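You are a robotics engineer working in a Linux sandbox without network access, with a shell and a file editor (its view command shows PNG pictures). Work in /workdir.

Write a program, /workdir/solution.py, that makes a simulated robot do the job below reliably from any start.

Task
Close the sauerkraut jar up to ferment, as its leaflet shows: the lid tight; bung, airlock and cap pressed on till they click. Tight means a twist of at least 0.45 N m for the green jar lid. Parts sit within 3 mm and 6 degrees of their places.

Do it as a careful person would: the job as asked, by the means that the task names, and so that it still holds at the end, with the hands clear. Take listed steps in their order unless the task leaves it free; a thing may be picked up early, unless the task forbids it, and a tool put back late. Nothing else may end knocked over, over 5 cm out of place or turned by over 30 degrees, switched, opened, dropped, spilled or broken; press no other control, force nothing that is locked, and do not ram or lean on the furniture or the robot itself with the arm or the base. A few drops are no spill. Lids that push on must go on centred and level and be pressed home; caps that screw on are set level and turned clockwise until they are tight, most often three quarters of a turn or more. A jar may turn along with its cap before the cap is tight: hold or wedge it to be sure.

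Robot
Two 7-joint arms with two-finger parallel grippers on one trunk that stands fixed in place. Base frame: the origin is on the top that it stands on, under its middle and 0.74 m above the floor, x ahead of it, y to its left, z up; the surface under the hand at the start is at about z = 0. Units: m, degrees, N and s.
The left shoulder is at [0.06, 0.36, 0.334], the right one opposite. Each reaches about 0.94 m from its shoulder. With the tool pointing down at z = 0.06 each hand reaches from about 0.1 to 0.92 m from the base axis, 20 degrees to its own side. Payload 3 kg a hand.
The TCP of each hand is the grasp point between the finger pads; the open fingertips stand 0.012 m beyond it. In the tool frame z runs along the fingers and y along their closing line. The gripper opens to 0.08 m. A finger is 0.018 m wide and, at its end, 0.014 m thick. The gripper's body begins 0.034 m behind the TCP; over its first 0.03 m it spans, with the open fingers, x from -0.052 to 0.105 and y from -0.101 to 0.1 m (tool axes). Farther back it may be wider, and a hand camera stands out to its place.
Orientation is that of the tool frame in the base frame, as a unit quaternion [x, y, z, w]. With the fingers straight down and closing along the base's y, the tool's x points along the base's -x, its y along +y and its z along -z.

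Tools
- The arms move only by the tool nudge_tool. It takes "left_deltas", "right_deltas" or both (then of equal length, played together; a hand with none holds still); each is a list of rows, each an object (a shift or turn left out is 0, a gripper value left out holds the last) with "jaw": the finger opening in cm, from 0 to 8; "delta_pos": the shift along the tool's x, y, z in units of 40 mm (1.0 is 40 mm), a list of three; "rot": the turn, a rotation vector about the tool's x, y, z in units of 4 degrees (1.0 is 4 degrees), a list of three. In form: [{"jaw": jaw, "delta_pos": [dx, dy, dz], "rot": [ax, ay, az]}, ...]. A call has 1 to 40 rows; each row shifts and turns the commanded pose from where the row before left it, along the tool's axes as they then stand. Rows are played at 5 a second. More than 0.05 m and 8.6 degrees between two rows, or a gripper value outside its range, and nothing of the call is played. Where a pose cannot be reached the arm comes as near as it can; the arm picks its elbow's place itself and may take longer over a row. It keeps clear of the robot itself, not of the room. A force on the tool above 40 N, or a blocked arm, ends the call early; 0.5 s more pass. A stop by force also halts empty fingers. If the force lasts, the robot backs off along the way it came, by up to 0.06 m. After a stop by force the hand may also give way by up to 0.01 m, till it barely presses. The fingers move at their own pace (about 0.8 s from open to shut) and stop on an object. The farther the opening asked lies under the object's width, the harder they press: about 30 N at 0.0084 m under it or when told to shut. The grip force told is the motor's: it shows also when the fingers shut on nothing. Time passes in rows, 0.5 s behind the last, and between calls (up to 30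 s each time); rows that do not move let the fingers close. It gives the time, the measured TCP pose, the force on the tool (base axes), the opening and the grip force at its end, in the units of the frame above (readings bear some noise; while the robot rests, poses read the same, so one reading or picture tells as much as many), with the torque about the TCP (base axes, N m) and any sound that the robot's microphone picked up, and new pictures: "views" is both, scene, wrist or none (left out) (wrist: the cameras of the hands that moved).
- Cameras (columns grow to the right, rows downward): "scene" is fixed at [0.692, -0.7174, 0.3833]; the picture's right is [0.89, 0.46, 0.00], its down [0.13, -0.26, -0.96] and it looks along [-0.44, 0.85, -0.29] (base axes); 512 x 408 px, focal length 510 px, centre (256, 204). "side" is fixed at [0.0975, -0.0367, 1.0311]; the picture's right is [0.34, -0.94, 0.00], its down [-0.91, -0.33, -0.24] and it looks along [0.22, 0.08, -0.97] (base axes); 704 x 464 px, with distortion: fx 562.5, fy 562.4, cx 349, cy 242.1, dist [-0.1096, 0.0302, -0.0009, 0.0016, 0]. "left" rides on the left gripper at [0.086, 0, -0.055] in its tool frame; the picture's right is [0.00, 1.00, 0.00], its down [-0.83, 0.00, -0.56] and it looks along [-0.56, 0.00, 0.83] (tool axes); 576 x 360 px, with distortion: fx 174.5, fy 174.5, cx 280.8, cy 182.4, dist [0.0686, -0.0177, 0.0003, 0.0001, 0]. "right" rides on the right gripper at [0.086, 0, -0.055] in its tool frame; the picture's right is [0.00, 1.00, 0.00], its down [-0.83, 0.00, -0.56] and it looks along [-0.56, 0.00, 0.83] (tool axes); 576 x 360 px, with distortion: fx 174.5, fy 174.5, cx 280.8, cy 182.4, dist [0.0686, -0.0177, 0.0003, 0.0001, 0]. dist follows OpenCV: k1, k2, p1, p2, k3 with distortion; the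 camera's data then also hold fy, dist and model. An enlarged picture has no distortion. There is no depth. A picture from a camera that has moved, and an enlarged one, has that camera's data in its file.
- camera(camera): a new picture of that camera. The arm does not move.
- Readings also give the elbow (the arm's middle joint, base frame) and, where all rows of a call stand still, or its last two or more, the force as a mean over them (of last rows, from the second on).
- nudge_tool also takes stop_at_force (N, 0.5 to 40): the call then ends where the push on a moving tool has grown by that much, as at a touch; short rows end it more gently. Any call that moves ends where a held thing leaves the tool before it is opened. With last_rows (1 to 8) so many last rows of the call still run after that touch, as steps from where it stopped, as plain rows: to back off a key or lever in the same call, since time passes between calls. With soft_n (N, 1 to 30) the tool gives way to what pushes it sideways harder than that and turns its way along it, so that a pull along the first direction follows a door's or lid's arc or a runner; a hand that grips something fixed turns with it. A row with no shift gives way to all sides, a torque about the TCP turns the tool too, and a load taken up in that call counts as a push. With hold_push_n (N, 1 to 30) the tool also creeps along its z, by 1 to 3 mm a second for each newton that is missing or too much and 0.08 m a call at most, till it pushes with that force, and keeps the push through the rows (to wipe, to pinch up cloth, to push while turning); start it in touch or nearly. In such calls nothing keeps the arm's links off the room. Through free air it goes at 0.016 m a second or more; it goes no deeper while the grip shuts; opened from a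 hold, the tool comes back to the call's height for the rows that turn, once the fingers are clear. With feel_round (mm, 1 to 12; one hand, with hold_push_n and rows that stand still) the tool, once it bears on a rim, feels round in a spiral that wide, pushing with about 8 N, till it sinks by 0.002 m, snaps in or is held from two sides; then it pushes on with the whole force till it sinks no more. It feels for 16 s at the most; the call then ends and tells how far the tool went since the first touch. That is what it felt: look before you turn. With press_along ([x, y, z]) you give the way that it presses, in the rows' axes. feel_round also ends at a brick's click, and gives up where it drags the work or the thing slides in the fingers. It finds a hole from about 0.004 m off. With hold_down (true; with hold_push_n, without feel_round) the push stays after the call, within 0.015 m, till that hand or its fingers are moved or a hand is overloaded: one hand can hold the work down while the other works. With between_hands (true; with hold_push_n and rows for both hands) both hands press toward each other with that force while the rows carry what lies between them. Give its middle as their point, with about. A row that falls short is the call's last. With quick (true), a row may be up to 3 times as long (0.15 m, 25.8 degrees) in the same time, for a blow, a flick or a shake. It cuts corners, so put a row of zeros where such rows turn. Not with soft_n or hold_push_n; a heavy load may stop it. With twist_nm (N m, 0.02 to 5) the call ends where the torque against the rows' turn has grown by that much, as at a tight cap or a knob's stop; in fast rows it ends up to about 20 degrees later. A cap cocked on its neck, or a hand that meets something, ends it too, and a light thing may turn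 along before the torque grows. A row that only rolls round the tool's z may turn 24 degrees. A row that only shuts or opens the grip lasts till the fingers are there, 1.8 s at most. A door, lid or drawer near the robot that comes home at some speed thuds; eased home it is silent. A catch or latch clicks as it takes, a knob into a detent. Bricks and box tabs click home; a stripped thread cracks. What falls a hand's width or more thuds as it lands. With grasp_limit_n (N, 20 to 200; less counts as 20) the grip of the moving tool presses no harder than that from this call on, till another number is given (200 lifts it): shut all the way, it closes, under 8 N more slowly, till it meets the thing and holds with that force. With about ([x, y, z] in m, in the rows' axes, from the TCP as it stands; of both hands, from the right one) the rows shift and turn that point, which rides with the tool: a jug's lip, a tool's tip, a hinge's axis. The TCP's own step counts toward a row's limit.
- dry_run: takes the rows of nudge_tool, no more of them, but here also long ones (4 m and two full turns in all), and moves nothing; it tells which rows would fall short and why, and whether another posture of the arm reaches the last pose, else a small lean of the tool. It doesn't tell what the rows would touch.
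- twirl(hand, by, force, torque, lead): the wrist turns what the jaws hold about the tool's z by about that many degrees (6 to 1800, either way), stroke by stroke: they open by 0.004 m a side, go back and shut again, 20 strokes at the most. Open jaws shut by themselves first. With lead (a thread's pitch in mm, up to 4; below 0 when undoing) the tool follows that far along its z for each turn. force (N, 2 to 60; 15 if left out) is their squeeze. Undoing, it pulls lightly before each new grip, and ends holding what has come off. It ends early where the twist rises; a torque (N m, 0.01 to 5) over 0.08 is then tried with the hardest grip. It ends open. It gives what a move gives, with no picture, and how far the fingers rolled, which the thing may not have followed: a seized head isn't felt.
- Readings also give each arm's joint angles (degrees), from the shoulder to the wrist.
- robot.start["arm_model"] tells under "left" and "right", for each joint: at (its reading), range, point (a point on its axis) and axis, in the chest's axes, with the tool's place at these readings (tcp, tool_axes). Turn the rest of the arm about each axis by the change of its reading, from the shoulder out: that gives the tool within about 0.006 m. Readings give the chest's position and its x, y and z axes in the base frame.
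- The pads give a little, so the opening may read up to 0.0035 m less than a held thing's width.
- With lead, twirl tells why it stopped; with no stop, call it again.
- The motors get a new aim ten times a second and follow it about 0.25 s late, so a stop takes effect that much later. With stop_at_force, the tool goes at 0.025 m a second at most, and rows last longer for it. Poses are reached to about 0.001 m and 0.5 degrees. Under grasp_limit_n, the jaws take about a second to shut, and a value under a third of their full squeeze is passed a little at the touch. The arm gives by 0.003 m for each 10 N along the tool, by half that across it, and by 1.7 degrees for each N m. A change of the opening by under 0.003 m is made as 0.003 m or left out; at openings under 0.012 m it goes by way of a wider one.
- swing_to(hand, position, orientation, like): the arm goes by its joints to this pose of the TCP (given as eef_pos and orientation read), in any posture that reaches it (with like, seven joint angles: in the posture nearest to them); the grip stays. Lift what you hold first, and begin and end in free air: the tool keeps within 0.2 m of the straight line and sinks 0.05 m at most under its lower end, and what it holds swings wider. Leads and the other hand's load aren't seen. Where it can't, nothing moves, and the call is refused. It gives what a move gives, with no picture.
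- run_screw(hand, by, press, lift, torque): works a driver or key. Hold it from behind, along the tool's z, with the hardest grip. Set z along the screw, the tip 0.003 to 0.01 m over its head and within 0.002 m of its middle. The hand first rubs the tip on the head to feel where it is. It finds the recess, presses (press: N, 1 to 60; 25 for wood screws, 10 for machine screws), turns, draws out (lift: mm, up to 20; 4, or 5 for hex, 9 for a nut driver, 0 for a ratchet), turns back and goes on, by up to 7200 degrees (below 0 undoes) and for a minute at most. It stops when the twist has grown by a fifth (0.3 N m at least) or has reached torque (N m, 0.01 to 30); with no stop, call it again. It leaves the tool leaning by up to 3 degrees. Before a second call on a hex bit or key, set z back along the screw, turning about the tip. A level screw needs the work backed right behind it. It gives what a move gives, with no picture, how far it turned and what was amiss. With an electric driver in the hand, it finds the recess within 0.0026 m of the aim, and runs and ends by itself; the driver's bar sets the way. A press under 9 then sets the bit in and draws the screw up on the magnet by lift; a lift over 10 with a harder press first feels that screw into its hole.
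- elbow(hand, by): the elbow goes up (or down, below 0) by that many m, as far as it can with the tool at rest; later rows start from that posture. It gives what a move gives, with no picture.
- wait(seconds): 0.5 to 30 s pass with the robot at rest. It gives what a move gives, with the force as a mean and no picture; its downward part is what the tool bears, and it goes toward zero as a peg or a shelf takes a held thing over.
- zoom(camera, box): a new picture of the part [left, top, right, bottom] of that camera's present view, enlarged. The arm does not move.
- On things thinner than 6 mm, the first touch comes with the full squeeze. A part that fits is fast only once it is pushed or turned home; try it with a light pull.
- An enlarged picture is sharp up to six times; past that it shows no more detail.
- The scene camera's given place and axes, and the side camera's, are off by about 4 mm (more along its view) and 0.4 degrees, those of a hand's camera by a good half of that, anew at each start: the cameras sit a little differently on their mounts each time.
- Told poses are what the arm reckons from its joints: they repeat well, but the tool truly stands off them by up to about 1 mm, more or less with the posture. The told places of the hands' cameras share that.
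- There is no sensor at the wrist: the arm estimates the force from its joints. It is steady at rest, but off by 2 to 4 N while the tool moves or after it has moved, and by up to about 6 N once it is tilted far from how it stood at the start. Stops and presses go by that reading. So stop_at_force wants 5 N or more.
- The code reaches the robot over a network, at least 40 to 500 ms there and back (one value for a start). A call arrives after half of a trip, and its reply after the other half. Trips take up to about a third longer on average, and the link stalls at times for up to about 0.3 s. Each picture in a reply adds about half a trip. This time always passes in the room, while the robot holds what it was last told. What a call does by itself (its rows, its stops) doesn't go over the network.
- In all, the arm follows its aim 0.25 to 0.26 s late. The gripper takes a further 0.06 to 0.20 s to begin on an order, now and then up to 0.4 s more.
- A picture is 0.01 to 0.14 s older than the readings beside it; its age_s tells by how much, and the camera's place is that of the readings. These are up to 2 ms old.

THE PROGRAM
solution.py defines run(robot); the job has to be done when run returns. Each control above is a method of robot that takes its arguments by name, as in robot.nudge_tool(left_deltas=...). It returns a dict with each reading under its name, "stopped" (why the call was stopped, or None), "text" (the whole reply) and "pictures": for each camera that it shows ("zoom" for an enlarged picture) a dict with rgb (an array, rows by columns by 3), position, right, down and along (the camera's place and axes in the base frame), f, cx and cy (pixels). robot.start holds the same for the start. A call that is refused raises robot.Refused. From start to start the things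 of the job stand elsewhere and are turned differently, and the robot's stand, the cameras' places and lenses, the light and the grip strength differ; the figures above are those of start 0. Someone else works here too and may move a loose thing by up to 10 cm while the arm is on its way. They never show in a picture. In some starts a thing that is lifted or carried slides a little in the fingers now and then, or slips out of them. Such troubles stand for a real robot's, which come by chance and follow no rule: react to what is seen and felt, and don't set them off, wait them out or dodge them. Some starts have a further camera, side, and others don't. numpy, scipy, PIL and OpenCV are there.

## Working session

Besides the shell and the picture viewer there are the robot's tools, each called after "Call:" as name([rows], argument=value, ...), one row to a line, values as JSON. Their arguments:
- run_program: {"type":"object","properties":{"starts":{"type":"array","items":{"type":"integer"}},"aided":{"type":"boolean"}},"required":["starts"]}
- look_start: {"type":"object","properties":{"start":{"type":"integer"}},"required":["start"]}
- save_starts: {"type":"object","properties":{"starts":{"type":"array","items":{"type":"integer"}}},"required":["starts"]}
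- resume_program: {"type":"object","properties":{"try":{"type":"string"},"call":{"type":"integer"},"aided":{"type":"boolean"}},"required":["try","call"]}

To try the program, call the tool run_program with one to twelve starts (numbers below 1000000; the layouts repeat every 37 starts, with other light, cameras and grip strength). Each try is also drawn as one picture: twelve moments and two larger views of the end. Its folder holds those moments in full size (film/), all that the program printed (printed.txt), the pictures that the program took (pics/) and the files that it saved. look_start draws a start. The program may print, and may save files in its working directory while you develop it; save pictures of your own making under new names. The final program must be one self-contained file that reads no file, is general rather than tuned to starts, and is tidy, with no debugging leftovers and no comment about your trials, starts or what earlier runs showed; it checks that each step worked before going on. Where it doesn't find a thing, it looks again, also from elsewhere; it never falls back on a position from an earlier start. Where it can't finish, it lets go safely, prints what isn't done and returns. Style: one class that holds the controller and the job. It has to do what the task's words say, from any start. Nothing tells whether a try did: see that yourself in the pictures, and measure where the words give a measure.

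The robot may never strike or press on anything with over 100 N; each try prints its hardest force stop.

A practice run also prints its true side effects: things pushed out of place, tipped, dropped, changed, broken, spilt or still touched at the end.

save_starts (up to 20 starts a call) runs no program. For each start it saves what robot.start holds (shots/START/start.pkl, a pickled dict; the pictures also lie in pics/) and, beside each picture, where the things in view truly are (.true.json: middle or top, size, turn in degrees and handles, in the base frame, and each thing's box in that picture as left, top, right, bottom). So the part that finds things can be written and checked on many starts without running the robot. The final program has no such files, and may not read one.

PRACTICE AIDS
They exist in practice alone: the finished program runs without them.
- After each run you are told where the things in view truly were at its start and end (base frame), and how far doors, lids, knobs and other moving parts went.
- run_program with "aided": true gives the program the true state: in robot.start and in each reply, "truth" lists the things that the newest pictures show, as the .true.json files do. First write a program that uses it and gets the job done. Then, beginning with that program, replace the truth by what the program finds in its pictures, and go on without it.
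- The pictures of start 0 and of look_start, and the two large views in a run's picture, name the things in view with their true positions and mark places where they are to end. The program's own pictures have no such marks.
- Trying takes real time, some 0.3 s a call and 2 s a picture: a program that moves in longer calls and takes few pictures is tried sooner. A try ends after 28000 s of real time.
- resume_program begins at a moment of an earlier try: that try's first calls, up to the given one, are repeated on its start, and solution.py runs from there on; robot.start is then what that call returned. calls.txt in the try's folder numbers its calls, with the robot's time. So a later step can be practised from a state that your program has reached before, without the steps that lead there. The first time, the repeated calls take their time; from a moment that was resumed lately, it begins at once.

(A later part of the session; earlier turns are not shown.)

```bash
cd /workdir; for d in runs/161_*; do echo $d; grep '\* ' $d/log.txt | cut -c1-200; done | head -150
```

```text
runs/161_start195
[60 96] * let go [0.2 3.1 0.1]
[67 103] * off seat guard True [0.3 0.3 0.2]
[67 103] * centre guard [-0.3 -0.1  0.3] true [ 0. -1.] 0
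[90 152] * let go [1.  2.2 0.2]
[97 159] * off seat weight True [1.  1.  0.1]
[97 159] * centre weight [-0.6 -0.8  1. ] true [-1. -1.] 0
[118 198] * let go [0.4 4.2 0.2]
[125 205] * off seat seal True [0.8 4.4 0.2]
[136 222] * press [-1.   2.1 26.7] 0.4
[170 275] * let go [ 0.6 10.5  0.3]
[177 282] * off seat lid True [0.1 6.9 0.1]
[182 290] * bear on lid 540 jar 122 rel 231
[188 299] * borne 1.7 [ 0.3  2.3 13.2]
[209 326] * run down 212 -12/12/2 -22/15/2 -9/15/2 -6/12/2 -11/16/1 -7/15/1 -4/16/1 2/13/3 17/17/2 -21/14/0 jar 122 rel 198
[219 337] * off seat lid True [0.  2.3 0.2]
[221 337] * left lid 2.3 212 jar 122 rel 198 [ 302. -108.] [ 0. -1.] [-1. -1.]
[229 355] * bear on lid 212 jar 122 rel 198
[238 368] * borne 1.9 [ 0.   1.5 24.2]
[274 412] * run down 2  jar 122 rel 47
[284 422] * off seat lid True [ 0.  -0.8  0.2]
[286 422] * left lid -0.8 2 jar 122 rel 47 [ 302. -109.] [0. 0.] [-1.  0.]
[298 440] * TWIST idle -0.05 ['-11', '-7', '-5', '-5', '-15', '-7', '0', '1'] [ 34.   12.9  28.3 131.9 -10.   36.7  -2.9]
[299 440] * bear on lid 2 jar 122 rel 47
[308 453] * borne 1.6 [-0.8  2.4 25.8]
[324 472] * TWIST True 15 -3/25/2 5/23/3 10/23/2 -7/26/1 -12/26/2 -6/25/0 -2/26/0 -1/22/2 3/24/0 0/25/1 9/25/0 0/25/1 51/25/3 55/24/3 74/28/4 z 139.2 jar 120 rel 71
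[335 484] * off seat lid True [ 0.1 -0.9  0.2]
[337 484] * left lid -0.9 2 jar 120 rel 71 [ 302. -108.] [ 0. -1.] [-1. -1.]
[342 490] * INSIDE v59 [ 302. -108.] [ 0. -1.] [-1. -1.]
[348 501] * bear on lid 2 jar 120 rel 71
[358 514] * borne 0.8 [-0.4  2.  25.3]
[366 522] * off seat lid True [ 0.  -1.   0.2]
[368 522] * left lid -1.0 14 jar 123 rel 71 [ 303. -108.] [-1. -1.] [-1. -1.]
[372 529] * bear on lid 14 jar 123 rel 71
[382 543] * borne 1.7 [-1.9  2.2 26.4]
    r=Fermenter.seen_on_seat(s,hand,name); s.log('* off seat',name,r,np.array(s.off_seat(name))*[1000,1000,1]); return r
runs/161_start257
[66 90] * let go [0.9 1.6 0.1]
[73 97] * off seat guard True [0.8 0.2 0.1]
[73 97] * centre guard [ 0.8 -0.1  0.2] true [1. 0.] 0
[92 131] * let go [1.2 2.2 0.2]
[99 138] * off seat weight True [1.6 0.7 0.1]
[99 138] * centre weight [1.3 0.9 0.7] true [1. 2.] 0
[112 155] * off seat weight True [0.1 0.8 0.3]
[112 155] * centred weight [-0.2  0.1  0.8] true [0. 1.] 0
[133 190] * let go [0.6 3.2 0.5]
[140 196] * off seat seal True [0.4 3.6 0.5]
[152 213] * press [ 0.   0.1 26.6] 0.1
[180 253] * let go [0.7 9.8 0.2]
[187 259] * off seat lid True [0.1 7.3 0.2]
[193 269] * bear on lid 540 jar -88 rel 20
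[200 278] * borne 1.3 [-1.6  0.5 14.6]
[221 301] * run down 203 -5/14/2 14/14/2 -1/15/2 0/14/1 -4/16/2 8/14/2 -5/16/1 2/14/1 15/15/2 3/15/0 jar -88 rel 356
[230 309] * off seat lid True [0.3 1.3 0.2]
[232 309] * left lid 1.3 203 jar -88 rel 357 [390. -30.] [1. 0.] [0. 0.]
[240 324] * bear on lid 203 jar -88 rel 357
[249 335] * borne 1.3 [ 0.1  1.8 24.3]
[284 372] * run down -1  jar -89 rel 199
[294 381] * off seat lid True [ 0.1 -1.5  0.2]
[296 381] * left lid -1.5 -1 jar -89 rel 199 [391. -31.] [0. 1.] [0. 1.]
[308 395] * TWIST idle 0.08 ['17', '20', '18', '15', '12', '5', '5', '-4'] [ 26.8   9.9  22.6 134.8  -6.3  36.4  -4.2]
[309 395] * bear on lid 0 jar -89 rel 199
[319 407] * borne 1.5 [ 0.4  0.2 24.6]
[327 415] * TWIST True 7 5/24/1 12/24/1 32/24/2 57/24/1 60/27/0 75/24/0 84/26/1 z 139.4 jar -90 rel 206
[338 425] * off seat lid True [ 0.1 -1.4  0.3]
[340 425] * left lid -1.4 0 jar -90 rel 206 [391. -30.] [1. 0.] [0. 0.]
[345 429] * INSIDE v62 [391. -30.] [1. 0.] [0. 0.]
[351 439] * bear on lid 0 jar -90 rel 206
[360 450] * borne 0.3 [-0.8  2.3 25.2]
[396 487] * off seat lid True [0.3 2.3 0.2]
[398 487] * left lid 2.3 300 jar -89 rel 269 [391. -31.] [1. 1.] [0. 1.]
[406 502] * bear on lid 300 jar -89 rel 269
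[414 511] * borne 1.6 [ 0.1  2.5 25. ]
[450 548] * off seat lid True [0.4 6.7 0.3]
[452 548] * left lid 6.7 540 jar -89 rel 329 [391. -31.] [1. 1.] [0. 0.]
[460 563] * bear on lid 540 jar -89 rel 329
[469 574] * borne 1.5 [-0.7 -0.5 16.6]
[484 588] * off seat lid True [0.3 5.8 0.2]
[486 588] * left lid 5.8 540 jar -88 rel 244 [391. -31.] [1. 0.] [0. 0.]
[491 592] * INSIDE v69 [391. -31.] [1. 0.] [0. 0.]
[513 631] * let go [ 1.5 10.7  0.3]
[520 638] * off seat lid True [0.3 5.6 0.2]
[525 642] * INSIDE v76 [392. -31.] [1. 1.] [0. 0.]
[543 668] * let go [0.3 9.2 0.3]
[550 674] * off seat lid True [0.4 6.1 0.2]
[555 677] * INSIDE v83 [385. -30.] [-8.  1.] [-9.  0.]
[555 677] * LAY ANEW lid
[565 730] * let go [ 402.  -104.3    0.3]
[572 737] * off seat weight True [1.8 0.5 0.4]
[572 737] * centre weight [1.4 0.9 0.5] true [2. 1.] 0
[585 754] * off seat weight True [0.  0.7 0.3]
[585 754] * centred weight [-0.2 -0.   0.7] true [0. 1.] 0
[586 754] * REOPEN None [382. -32.] [1. 1.] [0. 1.]
runs/161_start279
[57 74] * let go [1.5 1.5 0.1]
[64 79] * off seat guard True [1.8 0.1 0.2]
[64 79] * centre guard [-0.2  1.7  0.1] true [-1.  2.] 0
[77 95] * off seat guard True [0.5 0.2 0.2]
[77 95] * centred guard [ 0.1 -0.4  0.2] true [0. 0.] 0
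[101 136] * let go [0.2 2.6 0.2]
[108 142] * off seat weight True [0.4 1.3 0.6]
[108 142] * centre weight [-0.2 -0.   1.3] true [-1.  0.] 0
[129 173] * let go [0.5 4.4 0.2]
[136 179] * off seat seal True [0.9 4.9 0.3]
[148 193] * press [-0.4 -0.1 27.1] 0.4
[174 228] * let go [ 1.2 10.   0.5]
[181 234] * off seat lid True [0.1 6.6 0.1]
[187 243] * bear on lid 540 jar -119 rel 340
[195 252] * borne 1.8 [-0.6  0.6 14.7]
[214 272] * run down 236 3/14/2 2/14/0 -9/14/1 -2/17/2 5/14/4 -6/15/4 6/13/1 -14/16/2 -1/14/1 jar -119 rel 284
[224 280] * off seat lid True [0.  2.3 0.2]
[226 280] * left lid 2.3 236 jar -119 rel 284 [352.  57.] [-1. -1.] [-1.  0.]
[234 294] * bear on lid 236 jar -119 rel 284
[241 302] * borne 1.6 [-0.7  2.1 15.4]
[277 338] * run down 3 -10/14/1 jar -119 rel 157
[288 347] * off seat lid True [ 0.1 -1.5  0.3]
[290 347] * left lid -1.5 3 jar -119 rel 157 [352.  57.] [ 0. -1.] [-1.  0.]
[302 361] * TWIST idle -0.01 ['3', '7', '5', '1', '-2', '0', '-6', '-5'] [ 27.1  -3.7  19.3 152.    2.8  31.9  -4. ]
[303 361] * bear on lid 3 jar -119 rel 157
[311 371] * borne 1.9 [-0.8  2.5 23.6]
[319 378] * TWIST True 7 6/25/1 3/24/2 17/25/0 17/24/0 55/24/1 74/23/1 73/24/0 z 139.2 jar -120 rel 166
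[329 386] * off seat lid True [ 0.1 -1.   0.4]
[331 386] * left lid -1.0 3 jar -120 rel 166 [352.  57.] [-1. -1.] [-1. -1.]
[336 390] * INSIDE v56 [352.  57.] [-1. -1.] [-1. -1.]
[342 398] * bear on lid 3 jar -120 rel 166
[350 408] * borne 0.6 [-1.8  2.1 25.9]
[385 442] * off seat lid True [0.2 2.8 0.2]
[387 442] * left lid 2.8 303 jar -120 rel 227 [352.  57.] [-1. -1.] [-1. -1.]
[395 456] * bear on lid 303 jar -120 rel 227
[403 465] * borne 1.8 [-0.7  0.3 25.2]
[439 499] * off seat lid True [0.4 6.4 0.2]
[441 499] * left lid 6.4 540 jar -119 rel 287 [352.  56.] [-1.  0.] [-1.  0.]
[449 513] * bear on lid 540 jar -119 rel 287
[456 521] * borne 2.0 [-1.   0.1 15.9]
[491 555] * off seat lid True [0.5 6.3 0.2]
[493 555] * left lid 6.3 540 jar -119 rel 347 [352.  56.] [-1.  0.] [-1.  0.]
[498 559] * INSIDE v63 [352.  56.] [-1.  0.] [-1.  0.]
[516 583] * let go [ 0.8 10.5  0.3]
[523 589] * off seat lid True [0.2 7.3 0.2]
[528 592] * INSIDE v70 [352.  56.] [-1.  0.] [-1.  0.]
[546 616] * let go [ 0.7 10.4  0.3]
[553 621] * off seat lid True [0.  7.3 0.2]
[558 624] * INSIDE v77 [346.  59.] [-11.   3.] [-12.   3.]
[558 624] * LAY ANEW lid
[569 677] * let go [ 121.6 -105.4    0.1]
[577 684] * off seat weight True [8.6 0.7 0.3]
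[577 684] * centre weight [ 8.3 -2.   0.8] true [ 8. -2.] 0
[585 696] * draw [ 8.3 -2.   0. ] [341.  63.] [ 9. -2.] [ 8. -2.] -> [341.  63.] [ 5. -1.] [ 4. -1.]
[591 700] * off seat weight True [4.7 0.5 0.2]
[599 712] * draw [ 4.5 -1.1  0. ] [341.  63.] [ 5. -1.] [ 4. -1.] -> [341.  63.] [1. 0.] [1. 0.]
```

```bash
cd /workdir; cat src/c_shapes.py src/d_see.py
```

```text
# The things. A colour is told against the table's wood, as logarithms of the brightness and of
# red and blue over green.
CELL, RIM = 0.00025, 0.012
WOOD, DARK_WOOD = (0, 0, 0), (-0.43, 0.04, 0.15)
PAPER, GLARE = (0.32, -0.17, 0.31), (0.8, -0.2, 0.38)
TONES = np.array([[1 / 3, 1 / 3, 1 / 3], [1, -1, 0], [0, -1, 1]])
BOARD = 0.009


def ring(radii, height, count=16):
    """Points on level circles, the circles along the last but one axis."""
    radii, height = np.broadcast_arrays(np.atleast_1d(radii), height)
    return carry(turn(Z, np.arange(count) * 360 / count), np.c_[radii, 0 * radii, height])


def turned(colour, profile, coloured=None, bulk=0.5):
    """A solid of revolution from its (radius, height) profile, and that of its coloured part.

    bulk tells at what share of its height it seems to have its middle."""
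    profile, coloured = np.array(profile) / 1000, np.array(coloured or profile) / 1000
    (bore, _), (radius, height) = profile.min(0), profile.max(0)
    mask = np.zeros((int((height + 2 * RIM) / CELL), int((radius + RIM) / CELL)), np.uint8)
    cv2.fillPoly(mask, [np.int32((profile + [0, RIM]) / CELL * 16)], 1, shift=4)
    outside, inside = (cv2.distanceTransform(part, cv2.DIST_L2, 5) for part in (1 - mask, mask))
    hull = ConvexHull(np.vstack([profile, profile * [-1, 1]]) - [0, height * bulk])
    rests = [(np.degrees(np.arctan2(abs(across), -along)), -offset)
             for (across, along, offset), ends in zip(hull.equations, hull.points[hull.simplices])
             if across > -1e-6 and np.linalg.norm(ends[0] - ends[1]) > 0.009]
    rests.sort(key=lambda rest: (1 < rest[0] < 179, rest[0]))
    if radius > height:
        rests.append((np.degrees(np.arcsin(BOARD / radius)), height / 2))
    reach, level = np.hypot(radius, height / 2), height * 0.6
    return SimpleNamespace(
        colour=colour, profile=profile, coloured=coloured, radius=radius, height=height,
        reach=reach, middle=Z * height * bulk, table=(outside - inside) * CELL, rests=rests,
        spacing=max((radius - bore) / 5, 0.003), yaws=[0],
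        within=ring(bore + (radius - bore) * np.array([0.35, 0.7]), level).reshape(-1, 3),
        around=ring(reach + np.array([0.004, 0.01]), level).reshape(-1, 3))


def block(colour, face, planes, yaws):
    """A convex body: the corners of the face that shows, and its planes (normal, offset)."""
    face, planes = np.array(face) / 1000, np.array(planes, float)
    middle = face.mean(0)
    outline = np.linspace(face, np.roll(face, 1, 0), 6, endpoint=False).reshape(-1, 3) - middle
    return SimpleNamespace(
        colour=colour, face=face, reach=np.linalg.norm(face[0] - middle), middle=middle, table=None,
        normals=unit(planes[:, :3]), offsets=planes[:, 3] / 1000, spacing=0.012, yaws=yaws,
        within=middle + 0.86 * outline, around=middle + 1.14 * outline)


def board(half):
    face = [(half, half, 9), (-half, half, 9), (-half, -half, 9), (half, -half, 9)]
    planes = [(*normal, half) for normal in (X, -X, Y, -Y)] + [(*Z, 9)]
    return block(DARK_WOOD, face, planes, np.arange(0, 90, 6))


def distance(shape, points):
    """How far points, given in a shape's frame, lie outside it."""
    if shape.table is None:
        return (points @ shape.normals.T - shape.offsets).max(-1)
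    rows, columns = (points[..., 2] + RIM) / CELL, np.hypot(points[..., 0], points[..., 1]) / CELL
    row = np.clip(rows, 0, shape.table.shape[0] - 1)
    column = np.minimum(columns, shape.table.shape[1] - 1)
    near = shape.table[(row + 0.5).astype(int), (column + 0.5).astype(int)]
    return near + np.hypot(rows - row, columns - column) * CELL


SHAPES = {
    'leaflet': block(PAPER, [(-96.5, -210, 3), (-96.5, 210, 3), (55, 210, 265), (55, -210, 265)],
                     [(-262, 0, 151.5, 85), (*X, 97), (*Y, 210), (*-Y, 210), (*Z, 265)],
                     np.arange(-60, 61, 5)),
    'jar': turned((0.05, -0.18, -0.03), [
        (0, 0), (54, 0), (54, 89.4), (46, 98.6), (46, 118), (42, 118), (42, 98.6), (49.6, 89.4),
        (49.6, 79.5), (0, 79.5)], [(0, 56), (49.6, 56), (49.6, 79.5), (0, 79.5)]),
    'lid': turned((-0.3, -0.52, 0.08), [
        (47.5, 0), (50.4, 0), (50.4, 21.9), (23.6, 21.9), (23.6, 37), (8.8, 37), (8.8, 18),
        (47.5, 18)]),
    'seal': turned((-0.1, 0.43, -0.19), [
        (37.4, 0), (41.6, 0), (41.6, 7), (45.9, 7), (45.9, 12), (37.4, 12)]),
    'guard': turned((0.52, -0.21, 0.33), [
        (0, 0), (39, 0), (39, 4), (6, 4), (6, 31), (3.5, 35), (0, 35)]),
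    'weight': turned((0, -0.37, 0.5), [(6.9, 0), (34, 0), (34, 11), (13, 11), (13, 28), (6.9, 28)]),
    'cap': turned((-0.43, 0.7, 0.23), [(18.5, 0), (21, 0), (21, 13), (0, 13), (0, 10), (18.5, 10)]),
    'bell': turned((-0.1, -0.04, -0.72), [
        (8, 0), (10.5, 0), (10.5, 35), (0, 35), (0, 33), (8, 33)]),
    'bung': turned((-0.98, -0.15, 0.32), [
        (4.9, 0), (7.2, 0), (8.6, 2.7), (8.6, 13), (12.9, 13), (12.9, 25), (6, 25), (4.9, 23)]),
    'body': turned((0.22, -0.25, 0.4), [
        (0, 0), (3, 0), (4.3, 3), (4.3, 20), (11, 20), (18, 24.8), (18, 75), (15.5, 75), (15.5, 26),
        (0, 26)], bulk=0.65),
    'large board': board(125),
    'small board': board(80),
    'stand': turned(WOOD, [(4.8, 0), (20, 0), (20, 24), (4.8, 24)]),
}


def middle_of(name, pose):
    return carry(pose, SHAPES[name].middle[None])[..., 0, :]


def top_of(name, pose):
    """The middle of a round thing's upper end."""
    return pose[:3, 3] + pose[:3, 2] * SHAPES[name].height


def underside(name, pose):
    """The height of a round thing's lowest point."""
    return carry(pose, ring(*SHAPES[name].profile.T))[..., 2].min()


def fitting(host, seat, loose, holds, grip, press_jaws=None):
    """How a part goes on, in mm.

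    seat: the height of its foot over its host's foot when it is home.
    loose: how much higher it stands when the hand has set it on.
    holds: where it can be pinched, as (way off the axis, width, lowest level, highest level).
    grip: the most that the fingers may press it with, in N.
    press_jaws: for a push fit, the opening with which both fingertips stand on its top.
    A part that is held off its axis can swing down in the fingers, and then hangs lower by sag."""
    return SimpleNamespace(
        host=host, seat=seat / 1000, loose=loose / 1000, holds=np.array(holds) / 1000, grip=grip,
        press_jaws=press_jaws and press_jaws / 1000, sag=2 * holds[0][0] / 1000)


STEPS = {
    'guard': fitting('jar', 80, 0, [(0, 12, 6, 33)], FULL_GRIP),
    'weight': fitting('guard', 4, 0, [(0, 26, 12, 28), (0, 68, 0, 11)], FULL_GRIP),
    'seal': fitting('jar', 111, 5, [(41.6, 8.5, 4, 12), (-41.6, 8.5, 4, 12)], FULL_GRIP, 72),
    'lid': fitting('jar', 105, 8.5, [(0, 47.2, 22, 37)], FULL_GRIP),
    'bung': fitting('lid', 24, 10, [(0, 25.8, 13, 25), (0, 17.2, 2, 13)], LIGHT_GRIP, 4),
    'body': fitting('bung', 5, 8.5, [(0, 36, 26, 75)], LIGHT_GRIP, 20),
    'bell': fitting('body', 30, 19, [(0, 21, 0, 35)], LIGHT_GRIP),
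    'cap': fitting('body', 66, 1.5, [(0, 42, 0, 13)], LIGHT_GRIP, 12),
}
SPINS = turn(Z, np.arange(0, 360, 15))
BLIND = 0.35  # With the tool's x raised more than this, its camera does not see a seat below.
DROP = 0.015  # How far over the table a part that is laid down is lined up.
LID_JAWS = 0.072  # The opening with which the fingertips stand on the lid,
LID_TOUCH = 0.0325  # and the height of the TCP over the lid's foot when they do.
PITCH, THREAD = 0.005, 540  # The lid's thread: lead for each turn, and degrees to its end.
SEAL_DRAG = 220  # How many degrees before that end the lid may begin to drag on the seal.
TIGHT = 0.45  # The twist, in N m, at which the lid is tight.
# Spots over which a hand takes its wide pictures, till all things are found.
LOOKOUTS = [('right', 0.38, -0.15), ('left', 0.34, 0.28), ('right', 0.3, 0.05),
            ('right', 0.3, -0.42), ('left', 0.3, 0.52), ('right', 0.55, -0.38),
            ('left', 0.55, 0.45), ('left', 0.45, 0), ('left', 0.14, 0.22), ('right', 0.14, -0.22)]


def grips_at(name, off_axis, width, low, high):
    """Tool poses, in a part's frame, at which the pads cover enough of a hold; tilts; costs."""
    shape = SHAPES[name]
    level, side, tilt = grid(np.arange(low - 0.008, high + 0.008, max((high - low) / 14, 0.001)),
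                             np.arange(-2, 3) * 0.003, np.arange(-165, 181, 15))
    grips = shift(np.c_[side, off_axis + 0 * side, level]) @ POINTING_DOWN @ turn(Y, tilt)
    line = carry(np.linalg.inv(grips), np.linspace([0, off_axis, low], [0, off_axis, high], 100))
    covered = (np.abs(line[..., ::2] - [0, 0.0035]) < 0.0085).all(-1).mean(1) * (high - low)
    spheres = hand_spheres(width + 0.002)
    gaps = distance(shape, carry(shift(Z * -0.001) @ grips, spheres[:, :3])) - spheres[:, 3]
    good = (gaps.min(1) > 0) & (covered > 0.007)
    costs = (0.006 / (np.maximum(covered, 0.007) - 0.004) + 80 * np.abs(side)
             + 4 * (tilt % 90 > 0) + 1.5 * (tilt > 20))
    return grips[good], tilt[good], costs[good]


def grips_on(name):
    """The width and the grips of each hold.

    A long part can also be taken by its ends, off its axis so that a pad bears on an open rim."""
    for hold in STEPS[name].holds:
        yield hold[1], *grips_at(name, *hold)
    shape, tilts = SHAPES[name], np.array([-90, 90])
    if shape.height > 1.5 * shape.radius:
        grips = shift(Z * shape.height / 2) @ turn(X, tilts) @ shift([-0.004, 0, -0.008])
        yield shape.height, grips, tilts, np.full(2, 8)


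# Pictures.
def project(view, points):
    """Pixels and depths of points."""
    points = local(view.eye, points)
    depth = np.maximum(points[..., 2], 0.005)
    return points[..., :2] / depth[..., None] * view.focal + view.centre, depth


def rays(view, pixels):
    flat = (pixels - view.centre) / view.focal
    return np.insert(flat, 2, 1, -1) @ view.eye[:3, :3].T


def sample(image, pixels):
    """An image's values at a table of pixels; zero outside it."""
    return cv2.remap(image, np.float32(pixels), None, cv2.INTER_LINEAR)


def values_at(image, pixels):
    """An image's values at the nearest pixels."""
    pixels = np.clip(pixels, 0, np.array(image.shape[1::-1]) - 1).astype(int)
    return image[pixels[..., 1], pixels[..., 0]]


def likeness(view, wood, colour):
    """For each pixel, from -1 to 1: whether it has this colour rather than a background's."""
    def tones_of(rgb):
        logs = np.log((np.minimum(rgb, 255) + 10) / (wood + 10))
        return np.float32(logs @ TONES.T)

    def odds(typical):
        spread = 0.03 + 0.16 * np.abs(typical)
        spread = np.float32([0.2, *np.maximum(spread[1:], 0.7 * spread[1:].max())])
        usual = np.vstack([np.add(typical, np.outer([-0.3, 0, 0.3, 0.55], X)),
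                           np.average([typical, GLARE], 0, (3, 1))])
        shown = tones_of((wood + 10) * np.exp(usual @ np.linalg.inv(TONES).T) - 10)
        return sum((1 + (((tones - tone) / spread) ** 2).sum(-1) / 6) ** -4 for tone in shown) / 2

    tones = tones_of(shrink(view.rgb))
    backgrounds = {WOOD: 1, DARK_WOOD: 1, PAPER: shrink(view.paper)}
    rivals = sum(share * odds(rival) for rival, share in backgrounds.items() if rival != colour)
    like = 2 / (1 + (rivals + 0.04) / odds(colour)) - 1
    return cv2.resize(np.float32(like), view.free.shape[::-1]) * view.free


def shrink(image):
    return cv2.resize(image, None, fx=0.5, fy=0.5, interpolation=cv2.INTER_AREA)


def silhouette(view, shape, pose):
    """The pixels that a thing's colour covers."""
    if shape.table is None:
        patches = [project(view, carry(pose, shape.face))[0]]
    else:
        mesh = project(view, carry(pose, ring(*shape.coloured.T, 20)))[0]
        patches = np.stack([np.roll(mesh, corner, (0, 1))
                            for corner in ((0, 0), (0, 1), (1, 1), (1, 0))], 2).reshape(-1, 4, 2)
    mask = np.zeros(view.free.shape, np.uint8)
    for patch in np.int32(np.clip(patches, -9999, 9999)):
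        cv2.fillConvexPoly(mask, patch, 1)
    return np.float32(mask)


def slide(view, clues, marks, middle, reach):
    """How far to shift a thing, on its level, so that its marks lie best on a picture's clues."""
    pixel, depth = project(view, middle)
    pad = int(min(reach * view.focal / depth, 160) / 2) + 1
    sums = cv2.matchTemplate(np.pad(clues, ((pad, pad), (pad, pad), (0, 0))), marks, cv2.TM_CCORR)
    ray = rays(view, pixel + 2 * (np.array(cv2.minMaxLoc(sums)[3]) - pad))
    eye = view.eye[:3, 3]
    return sums.max(), shift(eye + ray * (middle - eye)[2] / min(ray[2], -0.05) - middle)


def edge_field(rgb):
    """Strength and direction of the colour edges, as a vector at twice the normal's angle."""
    smooth = cv2.GaussianBlur(rgb, (0, 0), 1.1)
    level = cv2.GaussianBlur(rgb.mean(-1), (0, 0), 6)[..., None] + 30
    gx, gy = (cv2.Sobel(smooth, -1, *order) / 8 / level for order in ((1, 0), (0, 1)))
    field = np.dstack([(gx * gx - gy * gy).sum(-1), 2 * (gx * gy).sum(-1)])
    return cv2.GaussianBlur(field, (0, 0), 0.8) / 0.015 ** 2


def edge_normals(view, points, tangents):
    """Pixels, depths and normals of edge points, and the normals at twice their angle."""
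    pixels, depth = project(view, points)
    nx, ny = (unit(project(view, points + 1e-4 * tangents)[0] - pixels) @ [[0, 1], [-1, 0]]).T
    return pixels, depth, np.c_[nx, ny], np.c_[nx * nx - ny * ny, 2 * nx * ny]


def rim_scores(view, shape, poses):
    """For each pose, from -1 to 1: whether the picture's edges run along a thing's upper rim."""
    rim = ring(shape.radius, shape.height + BOARD / 2)[:, 0]
    pixels, _, _, doubled = edge_normals(view, carry(poses, rim).reshape(-1, 3),
                                         np.tile(unit(np.cross(Z, rim)), (len(poses), 1)))
    return (values_at(view.lines, pixels) * doubled).reshape(len(poses), -1).sum(1) / len(rim)


def nearest_edges(view, points, tangents, reach):
    """For points on a model's edges: the picture's edge within reach pixels across each.

    Gives the way in space in which each point is seen to be off, by how much in metres and in
    pixels, and how clear that edge is."""
    pixels, depth, normals, doubled = edge_normals(view, points, tangents)
    steps = np.arange(-reach - 1, reach + 2)
    field = sample(view.field, pixels[:, None] + steps[:, None] * normals[:, None])
    strength = np.sqrt(np.maximum((field * doubled[:, None]).sum(-1), 0))
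    before, here, after = strength[:, :-2], strength[:, 1:-1], strength[:, 2:]
    clear = ((here >= before) & (here > after)) * here / (here + 1)
    best = np.arange(len(points)), (clear * np.exp(-(steps[1:-1] / reach) ** 2)).argmax(1)
    between = (after - before)[best] / np.maximum(2 * (2 * here - before - after)[best], 1e-6)
    offsets = steps[1:-1][best[1]] + np.clip(between, -0.5, 0.5)
    lean = -(normals * (pixels - view.centre)).sum(1) / view.focal
    ways = np.c_[normals, lean] @ view.eye[:3, :3].T
    return ways, offsets * depth / view.focal, offsets, clear[best]


def wire_edges(segments, count=20):
    """Points and tangents along straight edges."""
    points = np.linspace(segments[:, 0], segments[:, 1], count + 2, axis=1)[:, 1:-1]
    return points.reshape(-1, 3), np.repeat(unit(segments[:, 1] - segments[:, 0]), count, 0)


def round_edges(shape, eye):
    """Points and tangents on the rims and flanks of a solid that are seen from eye."""
    spacing = max(shape.radius, shape.height / 2) / 12
    points, tangents = [], []
    for (r, z), (next_r, next_z) in zip(shape.profile, np.roll(shape.profile, -1, 0)):
        around = np.linspace(0, 2 * np.pi, int(2 * np.pi * r / spacing), endpoint=False)
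        points.append(np.c_[r * np.cos(around), r * np.sin(around), z + 0 * around])
        tangents.append(np.c_[-np.sin(around), np.cos(around), 0 * around])
        if next_z > z:
            graze = (r + (next_r - r) / (next_z - z) * (eye[2] - z)) / (np.hypot(*eye[:2]) + 1e-9)
            for side in (1, -1) if abs(graze) < 1 else ():
                around = np.arctan2(eye[1], eye[0]) + side * np.arccos(graze)
                ends = np.outer([r, next_r], [np.cos(around), np.sin(around), 0])
                ends[:, 2] = z, next_z
                flank = wire_edges(ends[None], int(np.hypot(next_r - r, next_z - z) / spacing))
                points.append(flank[0])
                tangents.append(flank[1])
    points, tangents = np.vstack(points), np.vstack(tangents)
    steps = np.linspace(0.15, 1, 45) ** 2 * np.hypot(2 * shape.radius, shape.height)
    sights = points[:, None] + steps[:, None] * unit(eye - points)[:, None]
    seen = distance(shape, sights).min(1) > -1.2 * CELL
    return points[seen], tangents[seen]


def pad_edges(opening):
    """The edges of the dark finger pads that a hand's own camera sees."""
    corners = np.array(PAD) / 1000 + opening / 2 * Y
    one = corners[[[0, 1], [1, 2], [0, 3], [1, 4], [2, 5]]]
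    return wire_edges(np.vstack([one, one * [1, -1, 1]]), 12)


def fit_edges(view, edges, guess, middle, slack, reaches, axes=np.eye(3)):
    """Moves a model from its guessed pose till its edges lie on the picture's.

    edges(pose) gives the points and tangents that show. slack tells how far the model's middle
    may be off along the axes, and how far it may be turned about them. Gives the pose, and how
    well the picture bears out each point."""
    pose, frame = guess, np.kron(np.eye(2), axes.T)
    stiffness = frame.T @ np.diag(np.r_[slack[:3], np.radians(slack[3:])] ** -2.0) @ frame
    for reach in reaches:
        points, tangents = edges(pose)
        if len(points) < 12:
            return pose, np.zeros(1)
        for _ in range(3):
            pivot = carry(pose, middle[None])[0]
            strayed = np.r_[pivot - carry(guess, middle[None])[0],
                            np.radians(turn_of(pose @ np.linalg.inv(guess)))]
            ways, misses, offsets, clear = nearest_edges(view, points, tangents, reach)
            rows = np.c_[ways, np.cross(points - pivot, ways)]
            pixel = np.linalg.norm(pivot - view.eye[:3, 3]) / view.focal
            step = np.zeros(6)
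            for _ in range(3):
                left = (misses - rows @ step) / pixel / max(reach / 2.5, 0.8)
                weights = clear / (1 + left ** 2) ** 2 * 60 / len(points) / (pixel ** 2 + 1e-4 ** 2)
                step = np.linalg.solve(rows.T * weights @ rows + stiffness,
                                       rows.T * weights @ misses - stiffness @ strayed)
            rotation = turn(unit(step[3:]), np.degrees(np.linalg.norm(step[3:])))
            move = shift(pivot + step[:3]) @ rotation @ shift(-pivot)
            pose, points, tangents = move @ pose, carry(move, points), tangents @ move[:3, :3].T
    offsets, clear = nearest_edges(view, points, tangents, 2)[2:]
    return pose, np.minimum(clear * 2, 1) * np.exp(-(offsets / 2) ** 2)
```

```bash
cd /workdir; cat src/f_find.py; ls runs/161_start279 | head -30; cat dev/log.py | head -80
```

```text
    def view(self, hand, shot):
        rgb = np.float32(shot['rgb'])
        view = SimpleNamespace(hand=hand, eye=self.eye(hand), focal=shot['f'], rgb=rgb,
                               centre=np.array([shot['cx'], shot['cy']]), field=edge_field(rgb),
                               free=np.ones(rgb.shape[:2], np.float32))
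        view.paper = np.zeros_like(view.free)
        if 'leaflet' in self.poses:
            view.paper = silhouette(view, SHAPES['leaflet'], self.poses['leaflet'])
        view.free[:3] = view.free[-3:] = view.free[:, :3] = view.free[:, -3:] = 0
        for box in BLINDS:
            corners = np.transpose(grid(*box)) / 1000 + self.opening(hand) / 2 * Y
            for side in (1, -1):
                pixels = project(view, carry(self.tool(hand), corners * [1, side, 1]))[0]
                cv2.fillConvexPoly(view.free, cv2.convexHull(np.int32(pixels)), 0)
        view.lines = view.field * (view.free / (np.linalg.norm(view.field, axis=-1) + 1))[..., None]
        return view

    def edges(self, view, name, pose):
        """The points and tangents of a thing's edges that would show at that pose."""
        shape, eye = SHAPES[name], view.eye[:3, 3]
        if shape.table is None:
            points, tangents = wire_edges(np.stack([shape.face, np.roll(shape.face, 1, 0)], 1), 40)
        else:
            points, tangents = round_edges(shape, local(pose, eye))
        points, tangents = carry(pose, points), tangents @ pose[:3, :3].T
        steps = np.arange(0.004, 0.16, 0.004)
        sights = points[:, None] + steps[:, None] * unit(eye - points)[:, None]
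        seen = sample(view.free, project(view, points)[0][None])[0] > 0.99
        for other, place in self.placed().items():
            if other != name and seen.any() and SHAPES[other].table is not None:
                seen[seen] = distance(SHAPES[other], local(place, sights[seen])).min(1) > -0.0005
        return points[seen], tangents[seen]

    def placed(self):
        """The poses of all things, the one in the hand included."""
        if not self.load:
            return self.poses
        return {**self.poses, self.load.name: self.tool(self.load.hand) @ self.load.pose}

    # ----- Finding things -----

    def likely_places(self, view, name, middle, radius, level):
        """Upright poses around a point at which the picture shows a thing's colour and size.

        The thin seal shows little of its colour, which is near the wood's, so its rim counts."""
        shape = SHAPES[name]
        x, y, yaw = grid(*[np.arange(-radius, radius, shape.spacing)] * 2, shape.yaws)
        near = np.hypot(x, y) < radius
        poses = shift(np.c_[x + middle[0], y + middle[1], 0 * x + level][near]) @ turn(Z, yaw[near])
        like = np.where(view.free > 0, likeness(view, self.wood[view.hand], shape.colour), -0.6)
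        within, around = (values_at(like, project(view, carry(poses, points))[0]).mean(1)
                          for points in (shape.within, shape.around))
        scores = (within - around) / 2
        if name == 'seal':
            scores += 0.4 * rim_scores(view, shape, poses)
        middles = middle_of(name, poses)
        probes = middles * [1, 1, 0] + Z * (level + BOARD * (0.5 if 'board' in name else 1.2))
        for other, place in self.poses.items():
            if other != name and not {name, other} <= set(self.stack):
                scores[distance(SHAPES[other], local(place, probes)) < -0.002] = -1
        for _ in range(4):
            best = scores.argmax()
            if scores[best] < 0.25:
                break
            yield poses[best]
            scores[np.linalg.norm(middles - middles[best], axis=1) < shape.reach] = -1

    def resting_poses(self, name, middle, level, spacing=15):
        """The ways in which a thing can lie on that level."""
        shape = SHAPES[name]
        return [shift([*middle[:2], level + height]) @ turn(Z, heading) @ turn(Y, tilt)
                @ shift(-shape.middle) for tilt, height in shape.rests
                for heading in np.arange(0, 360, spacing / max(np.sin(np.radians(tilt)), 0.01))]

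    def best_matches(self, view, name, guesses, like, area):
        """The first few and the most telling of the guesses, each shifted to where it fits best."""
        shape, matches = SHAPES[name], []
        clues = shrink(np.dstack([like, view.lines]))
        for guess in guesses:
            pixels, _, _, doubled = edge_normals(view, *self.edges(view, name, guess))
            marks = np.dstack([silhouette(view, shape, guess) / area, np.zeros_like(view.lines)])
            marks[pixels[:, 1].astype(int), pixels[:, 0].astype(int), 1:] = doubled / 130
            score, move = slide(view, clues, shrink(marks), middle_of(name, guess),
                                0.015 + shape.reach / 10)
            matches.append((score, move @ guess))
        ranked = sorted(matches[3:], key=lambda match: -match[0])
        return [pose for _, pose in matches[:3] + ranked[:6]]

    def best_fit(self, view, name, guesses, slack):
        """The pose that explains the picture best, with how well its edges and its colour show.

        slack is in mm and degrees, along the base's axes, or the tool's for a thing in the hand."""
        shape, slack = SHAPES[name], np.array(slack) / [1000, 1000, 1000, 1, 1, 1]
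        like = likeness(view, self.wood[view.hand], shape.colour)
        held = bool(self.load) and self.load.name == name
        axes = self.tool(view.hand)[:3, :3] if held else np.eye(3)
        area = max(silhouette(view, shape, guesses[0]).sum(), 50)
        if not held:
            guesses = [guesses[0]] + self.best_matches(view, name, guesses, like, area)
        widest, fits = int(np.clip(np.sqrt(area) / 12, 5, 14)), []
        for start in guesses:
            pose, support = fit_edges(view, lambda pose: self.edges(view, name, pose), start,
                                      shape.middle, slack, (widest, widest // 2 + 1, 3), axes)
            mask = silhouette(view, shape, pose) * view.free
            cover = (like * mask).sum()
            strayed = (30 * np.linalg.norm(middle_of(name, pose) - middle_of(name, guesses[0]))
                       + 0.015 * angle_between(pose[:3, 2], guesses[0][:3, 2]))
            merit = cover / area + (support - 0.4).sum() / 100 - held * strayed
            fits.append((merit, support.mean(), cover / max(mask.sum(), 50), pose))
        _, support, fill, pose = max(fits, key=lambda fit: fit[0])
        return pose, support, fill

    def look_at(self, hand, name, guesses, slack, enough=0.6):
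        """A thing's pose from an enlarged picture of it; None if it is not near these guesses.

        enough is the share of its edges that has to show; with None, its colour counts too."""
        view = self.picture(hand, middle_of(name, guesses[0]), SHAPES[name].reach + 0.012)
        pose, support, fill = self.best_fit(view, name, guesses, slack)
        return pose if support > (enough or 0.72 - fill / 5) else None

    def calibrate(self, hand):
        """Finds where the camera truly sits by its view of the fingers."""
        tool, (points, tangents) = self.tool(hand), pad_edges(self.opening(hand))
        view = self.picture(hand, tool[:3, 3], 0.058)
        pose, support = max(
            (fit_edges(view, lambda pose: (carry(pose, points), tangents @ pose[:3, :3].T), guess,
                       np.zeros(3), [0.02] * 3 + [0.01] * 3, (14, 7, 3))
             for guess in tool @ shift(np.transpose(grid(*[[-0.003, 0, 0.003]] * 3)))),
            key=lambda fit: fit[1].mean())
        if support.mean() < 0.65:
            raise self.Trouble(f'the {hand} camera does not show the fingers')
        self.camera[hand] = shift(-local(tool, pose[:3, 3])) @ self.camera[hand]

    def overview(self, hand, spot):
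        """A wide picture from high over a spot."""
        self.stand_back(hand, spot, 0.5, (80,), (-20, 0, 20), (20,))
        if hand not in self.wood:
            self.calibrate(hand)
        view = self.picture(hand, spot + 0.06 * X, 0.36)
        if hand not in self.wood:
            table = np.transpose(grid(np.arange(0.14, 0.5, 0.01), np.arange(-0.5, 0.6, 0.01), [0]))
            pixels = project(view, table)[0][None]
            seen = sample(view.free, pixels) > 0.99
            self.wood[hand] = np.median(sample(view.rgb, pixels)[seen], 0)
        return view

    def search_areas(self, name, spot):
        """Where a thing may be in a wide picture of a spot: middles, radii and levels."""
        if name == 'stand':
            return [(pose[:3, 3], 0.075, BOARD) for other, pose in self.poses.items()
                    if other == 'small board']
        if name in self.stack:
            return [(spot, 0.3, self.poses[name][2, 3])]
        areas = [(spot, 0.42 if name == 'leaflet' else 0.3, 0)]
        if 'lid' in self.stack:
            areas.append((self.poses['lid'][:3, 3], 0.05, self.poses['lid'][2, 3] + 0.022))
        return areas

    def search(self, view, name, spot):
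        """Tries the likely places of a thing in a wide picture; gives its pose or None."""
        loose = name in STEPS and name not in self.stack
        slack = (8, 8, 5, 10, 10, 10) if loose else (20, 20, 1, 0.2, 0.2, 5)
        enough = 0.6 if name in self.stack else None
        for middle, radius, level in self.search_areas(name, spot):
            for place in self.likely_places(view, name, middle, radius, level):
                lying = loose and self.resting_poses(name, place[:3, 3], level + BOARD / 2)
                pose = self.look_at(view.hand, name, lying or [place], slack, enough)
                if pose is not None and not (loose and self.in_jar(name, pose)):
                    return pose
        return None

    def in_jar(self, name, pose):
        """Whether a pose lies inside the jar, whose glass can look like a clear part."""
        jar = self.poses.get('jar')
        return jar is not None and distance(SHAPES['jar'], local(jar, middle_of(name, pose))) < 0

    def survey(self):
        """Looks from one lookout after another till every thing is found."""
        for hand, *spot in LOOKOUTS:
            spot = np.array([*spot, 0])
            try:
                view = self.overview(hand, spot)
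            except self.Trouble:
                continue
            for name in SHAPES:
                if name not in self.poses:
                    pose = self.search(view, name, spot)
                    if pose is not None:
                        self.poses[name] = pose
            if len(self.poses) == len(SHAPES) and len(self.wood) == 2:
                break
        missing = [name for name in ('leaflet', 'jar', *STEPS) if name not in self.poses]
        if missing:
            raise self.Trouble('not found: ' + ', '.join(missing))
        self.stack, self.unseen_height = ['jar'], 0

    def find_again(self, name):
        """Looks for a thing that is not where it was, first from over its last place."""
        last = self.poses[name][:3, 3] * [1, 1, 0]
        spots = sorted((np.array([*spot, 0]) for _, *spot in LOOKOUTS),
                       key=lambda spot: np.linalg.norm(spot - last))
        for spot in [last] + spots:
            hand = self.load.hand if self.load else self.nearest_hands(spot)[0]
            try:
                pose = self.search(self.overview(hand, spot), name, spot)
            except self.Trouble:
                continue
            if pose is not None:
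                return self.note(name, pose)
        raise self.Trouble(f'the {name} is nowhere to be seen')

    def note(self, name, pose):
        """Takes a thing's new pose; the jar and all that is on it shift together."""
        if name in self.stack:
            move = shift(middle_of(name, pose) - middle_of(name, self.poses[name]))
            self.poses.update({other: move @ self.poses[other] for other in self.stack})
        self.poses[name] = pose

    def nearest_hands(self, point):
        return sorted(HANDS, key=lambda hand: np.linalg.norm(point - SHOULDER[hand]))

    def inspect(self, name):
        """Takes a close, slanting look at a loose part, along its axis if it lies."""
        span = 0.17 + SHAPES[name].radius
        for _ in range(3):
            pose = self.poses[name]
            middle = middle_of(name, pose)
            headings = np.arange(0, 360, 20)
            if abs(pose[2, 2]) < 0.7:
                headings = np.degrees(np.arctan2(pose[1, 2], pose[0, 2])) + np.add.outer(
                    [0, 180], [-40, -20, 0, 20, 40]).ravel()
            hand = self.nearest_hands(middle)[0]
            self.stand_back(hand, middle, span, (50, 62), headings, skip=(name,))
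            guesses = [pose] + self.resting_poses(name, middle, underside(name, pose))
            pose = self.look_at(hand, name, guesses, (6, 6, 6, 12, 12, 12), None)
            if pose is not None:
                return self.note(name, pose)
            self.shunned[hand].append(self.joints(hand))
            self.find_again(name)
        raise self.Trouble(f'the {name} cannot be made out')

calls.txt
film
film.png
log.txt
pics
printed.txt
s032_add_guard.pkl
s037_take_guard.pkl
s077_add_weight.pkl
s080_take_weight.pkl
s108_add_seal.pkl
s111_take_seal.pkl
s155_add_lid.pkl
s158_take_lid.pkl
s331_closed.pkl
s501_take_lid.pkl
s531_take_lid.pkl
s558_reopen.pkl
s558_take_lid.pkl
s572_add_weight.pkl
solution.py
swings.txt
v000.pkl
v001.pkl
v002.pkl
v003.pkl
v004.pkl
v005.pkl
v006.pkl
v007.pkl


# ---------------- development wrapper ----------------
import pickle,time,sys,traceback
NAMES={'jar':'sauerkraut jar','guard':'cabbage guard','weight':'stoneware weight','seal':'jar seal','lid':'green jar lid','bung':'rubber bung','body':'airlock body','bell':'airlock bell','cap':'airlock cap','large board':'jar parts board','small board':'airlock board','leaflet':'fermenting jar leaflet'}
np.set_printoptions(precision=1,suppress=True,linewidth=200)
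class Proxy:
    def __init__(p,robot): p.r=robot; p.n=0; p.start=robot.start; p.Refused=robot.Refused; p.truth={}; p.off=np.zeros(2); p.note(robot.start)
    def note(p,r):
        for t in r.get('truth') or []:
            o=p.truth.get(t['name']); p.truth[t['name']]=t
            if o and np.linalg.norm(np.subtract(o['centre'],t['centre']))>0.004 and 's' in p.__dict__:
                k=[k for k in NAMES if NAMES[k]==t['name']][0]
                if not (p.s.load and p.s.load.name==k) and not (k in STEPS and o['centre'][2]>0.1): p.s.log('!! MOVED',k,o['centre'],o['tilt'],'->',t['centre'],t['tilt'])
        if 's' in p.__dict__ and 'guard' in p.s.stack and r.get('truth') and NAMES['guard'] in p.truth:
            o=np.round(np.subtract(p.truth[NAMES['guard']]['centre'],p.truth[NAMES['jar']]['centre'])[:2]*1000)
            if np.abs(o-p.off).max()>1.5: p.off=o; p.s.log('!! GUARD',o)
    def __getattr__(p,k):
        def f(**a):
            try: r=getattr(p.r,k)(**a)
            except p.Refused as e: p.s.log('   refused',k,a.get('hand'),np.array(a.get('like',0)),str(e)[:130]); raise
            p.n+=1; p.note(r); return r
        return f
STATE=('hand','thread_left','clicked','camera','wood','poses','stack','load','unseen_height')
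class Dev(Fermenter):
    def __init__(s,robot):
        Fermenter.__init__(s,Proxy(robot)); s.nv=0; s.troubles=[]; s.g=open('swings.txt','w'); s.robot.s=s; s.f=open('log.txt','w')
    def log(s,*a): print('[%d %.0f]'%(s.robot.n,s.reading['clock']),*a,file=s.f,flush=True)
    def mark(s,t): s.log('*',t)
    def state(s): return pickle.loads(pickle.dumps({k:getattr(s,k) for k in STATE}))
    def snap(s,tag):
        pickle.dump(dict(s.state(),reading={k:v for k,v in s.reading.items() if k!='pictures'},lens={h:{k:v for k,v in s.lens[h].items()} for h in HANDS}),open('s%03d_%s.pkl'%(s.robot.n,tag),'wb'))
    def call(s,control,**a):
        r=Fermenter.call(s,control,**a)
        if control=='swing_to': print(s.robot.n,a['hand'],np.array(a['like']),s.joints(a['hand']),file=s.g,flush=True)
        h=a.get('hand') or ('left' if 'left_deltas' in a else 'right')
        extra=[l[:260] for l in r['text'].split('\n') if l.strip() and not l.startswith(('clock','stops so far','head pan','left_','right_','chest','left joints','right joints','stopped'))]
        if r['stopped'] or extra or 'hold_push_n' in a: s.log('  ',control,h,{k:v for k,v in a.items() if 'deltas' not in k and k not in('position','orientation','like')},(r['stopped'] or '')[:70],extra,'F',s.force(h),'T',r[h+'_torque'],'at',s.tool(h)[:3,3]*1000,*((s.opening(h),r[h+'_grip_force']) if 'left the' in (r['stopped'] or '') else ()))
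        return r
    def view(s,hand,shot):
        v=Fermenter.view(s,hand,shot); v.n=s.nv
        v.d=dict(shot,hand=hand,tool=s.tool(hand),opening=s.opening(hand),joints={h:s.joints(h) for h in HANDS},truth=dict(s.robot.truth),state=s.state())
        pickle.dump(v.d,open('v%03d.pkl'%s.nv,'wb')); s.nv+=1
        return v
    def best_fit(s,view,name,guesses,slack):
        t0=time.process_time(); r=p,sup,fill=Fermenter.best_fit(s,view,name,guesses,slack); ok=sup>(sys._getframe(1).f_locals['enough'] or 0.72-fill/5)
        by=sys._getframe(2).f_code.co_name
        view.d.update(name=name,guesses=guesses,slack=slack,result=p if ok else None,by=by); pickle.dump(view.d,open('v%03d.pkl'%view.n,'wb'))
        c=carry(p,SHAPES[name].middle[None]*(0.5/0.65 if name=='body' else 1))[0]; t=s.robot.truth.get(NAMES.get(name))
        if SHAPES[name].table is None: c=p[:3,3]; t=t and dict(t,centre=[*t['centre'][:2],0])
        s.log('v%d'%view.n,by,name,'OK' if ok else 'NO','sup %.2f fill %.2f'%(sup,fill),'at',c*1000,'tilt %.1f'%angle_between(p[:3,2],Z),*(('err',(c-t['centre'])*1000,t['tilt']) if t else ()),'%.1fs'%(time.process_time()-t0))
        return r
    def take(s,name,grip,tries):
        s.snap('take_'+name); s.log('take',name,grip.hand,'tcp',grip.pose[:3,3]*1000,'tilt %d'%round(np.degrees(np.arctan2(-grip.pose[2,0],-grip.pose[2,2]))),'open',grip.opening,grip.joints)
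        Fermenter.take(s,name,grip,tries); s.log('held',s.opening(grip.hand),s.reading[grip.hand+'_grip_force'])
    def set_jaws(s,hand,o,*a):
        Fermenter.set_jaws(s,hand,o,*a)
        if o==0: s.log('  shut',s.opening(hand),s.reading[hand+'_grip_force'])
    def check_load(s):
        old=s.load.pose; Fermenter.check_load(s); m=SHAPES[s.load.name].middle[None]
        s.log('  in hand moved',(carry(s.load.pose,m)-carry(old,m))[0]*1000,turn_of(swivel(old[:3,2],s.load.pose[:3,2])))
    def let_go(s):
        s.log('* let go',np.array(s.off_seat(s.load.name))*[1000,1000,1]); Fermenter.let_go(s)
    def seen_on_seat(s,hand,name):
        r=Fermenter.seen_on_seat(s,hand,name); s.log('* off seat',name,r,np.array(s.off_seat(name))*[1000,1000,1]); return r
    def centre(s,hand,name):
        s.log('* centre',name,*s.bell(name)); n=s.robot.n; Fermenter.centre(s,hand,name)
        if n!=s.robot.n: s.log('* centred',name,*s.bell(name))
    def bell(s,k):
        T=s.robot.truth; h=SHAPES[k].height; o=(carry(s.poses[k],Z[None]*h)[0]-s.seat(k,h)[:3,3])*1000
        return (o,'true',np.subtract(T[NAMES[k]]['centre'],T[NAMES['body' if k=='bell' else 'jar']]['centre'])[:2]*1000,T[NAMES[k]]['tilt']) if T else (o,)
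    def roll(s,hand,d,lead=0):
        r=Fermenter.roll(s,hand,d,lead)
        if lead: s.twist(hand)
        return r
    def run_down(s,hand,push):
        s.tw=[]; Fermenter.run_down(s,hand,push); s.log('* run down',round(s.thread_left),' '.join(s.tw),s.yaws())
    def idle_twist(s,hand):
        s.tw=[]; s.idle=Fermenter.idle_twist(s,hand); s.log('* TWIST idle %.2f'%s.idle,[t.split('/')[0] for t in s.tw],s.joints(hand)); s.tw=[]; return s.idle
    def screw_on(s,hand):
```

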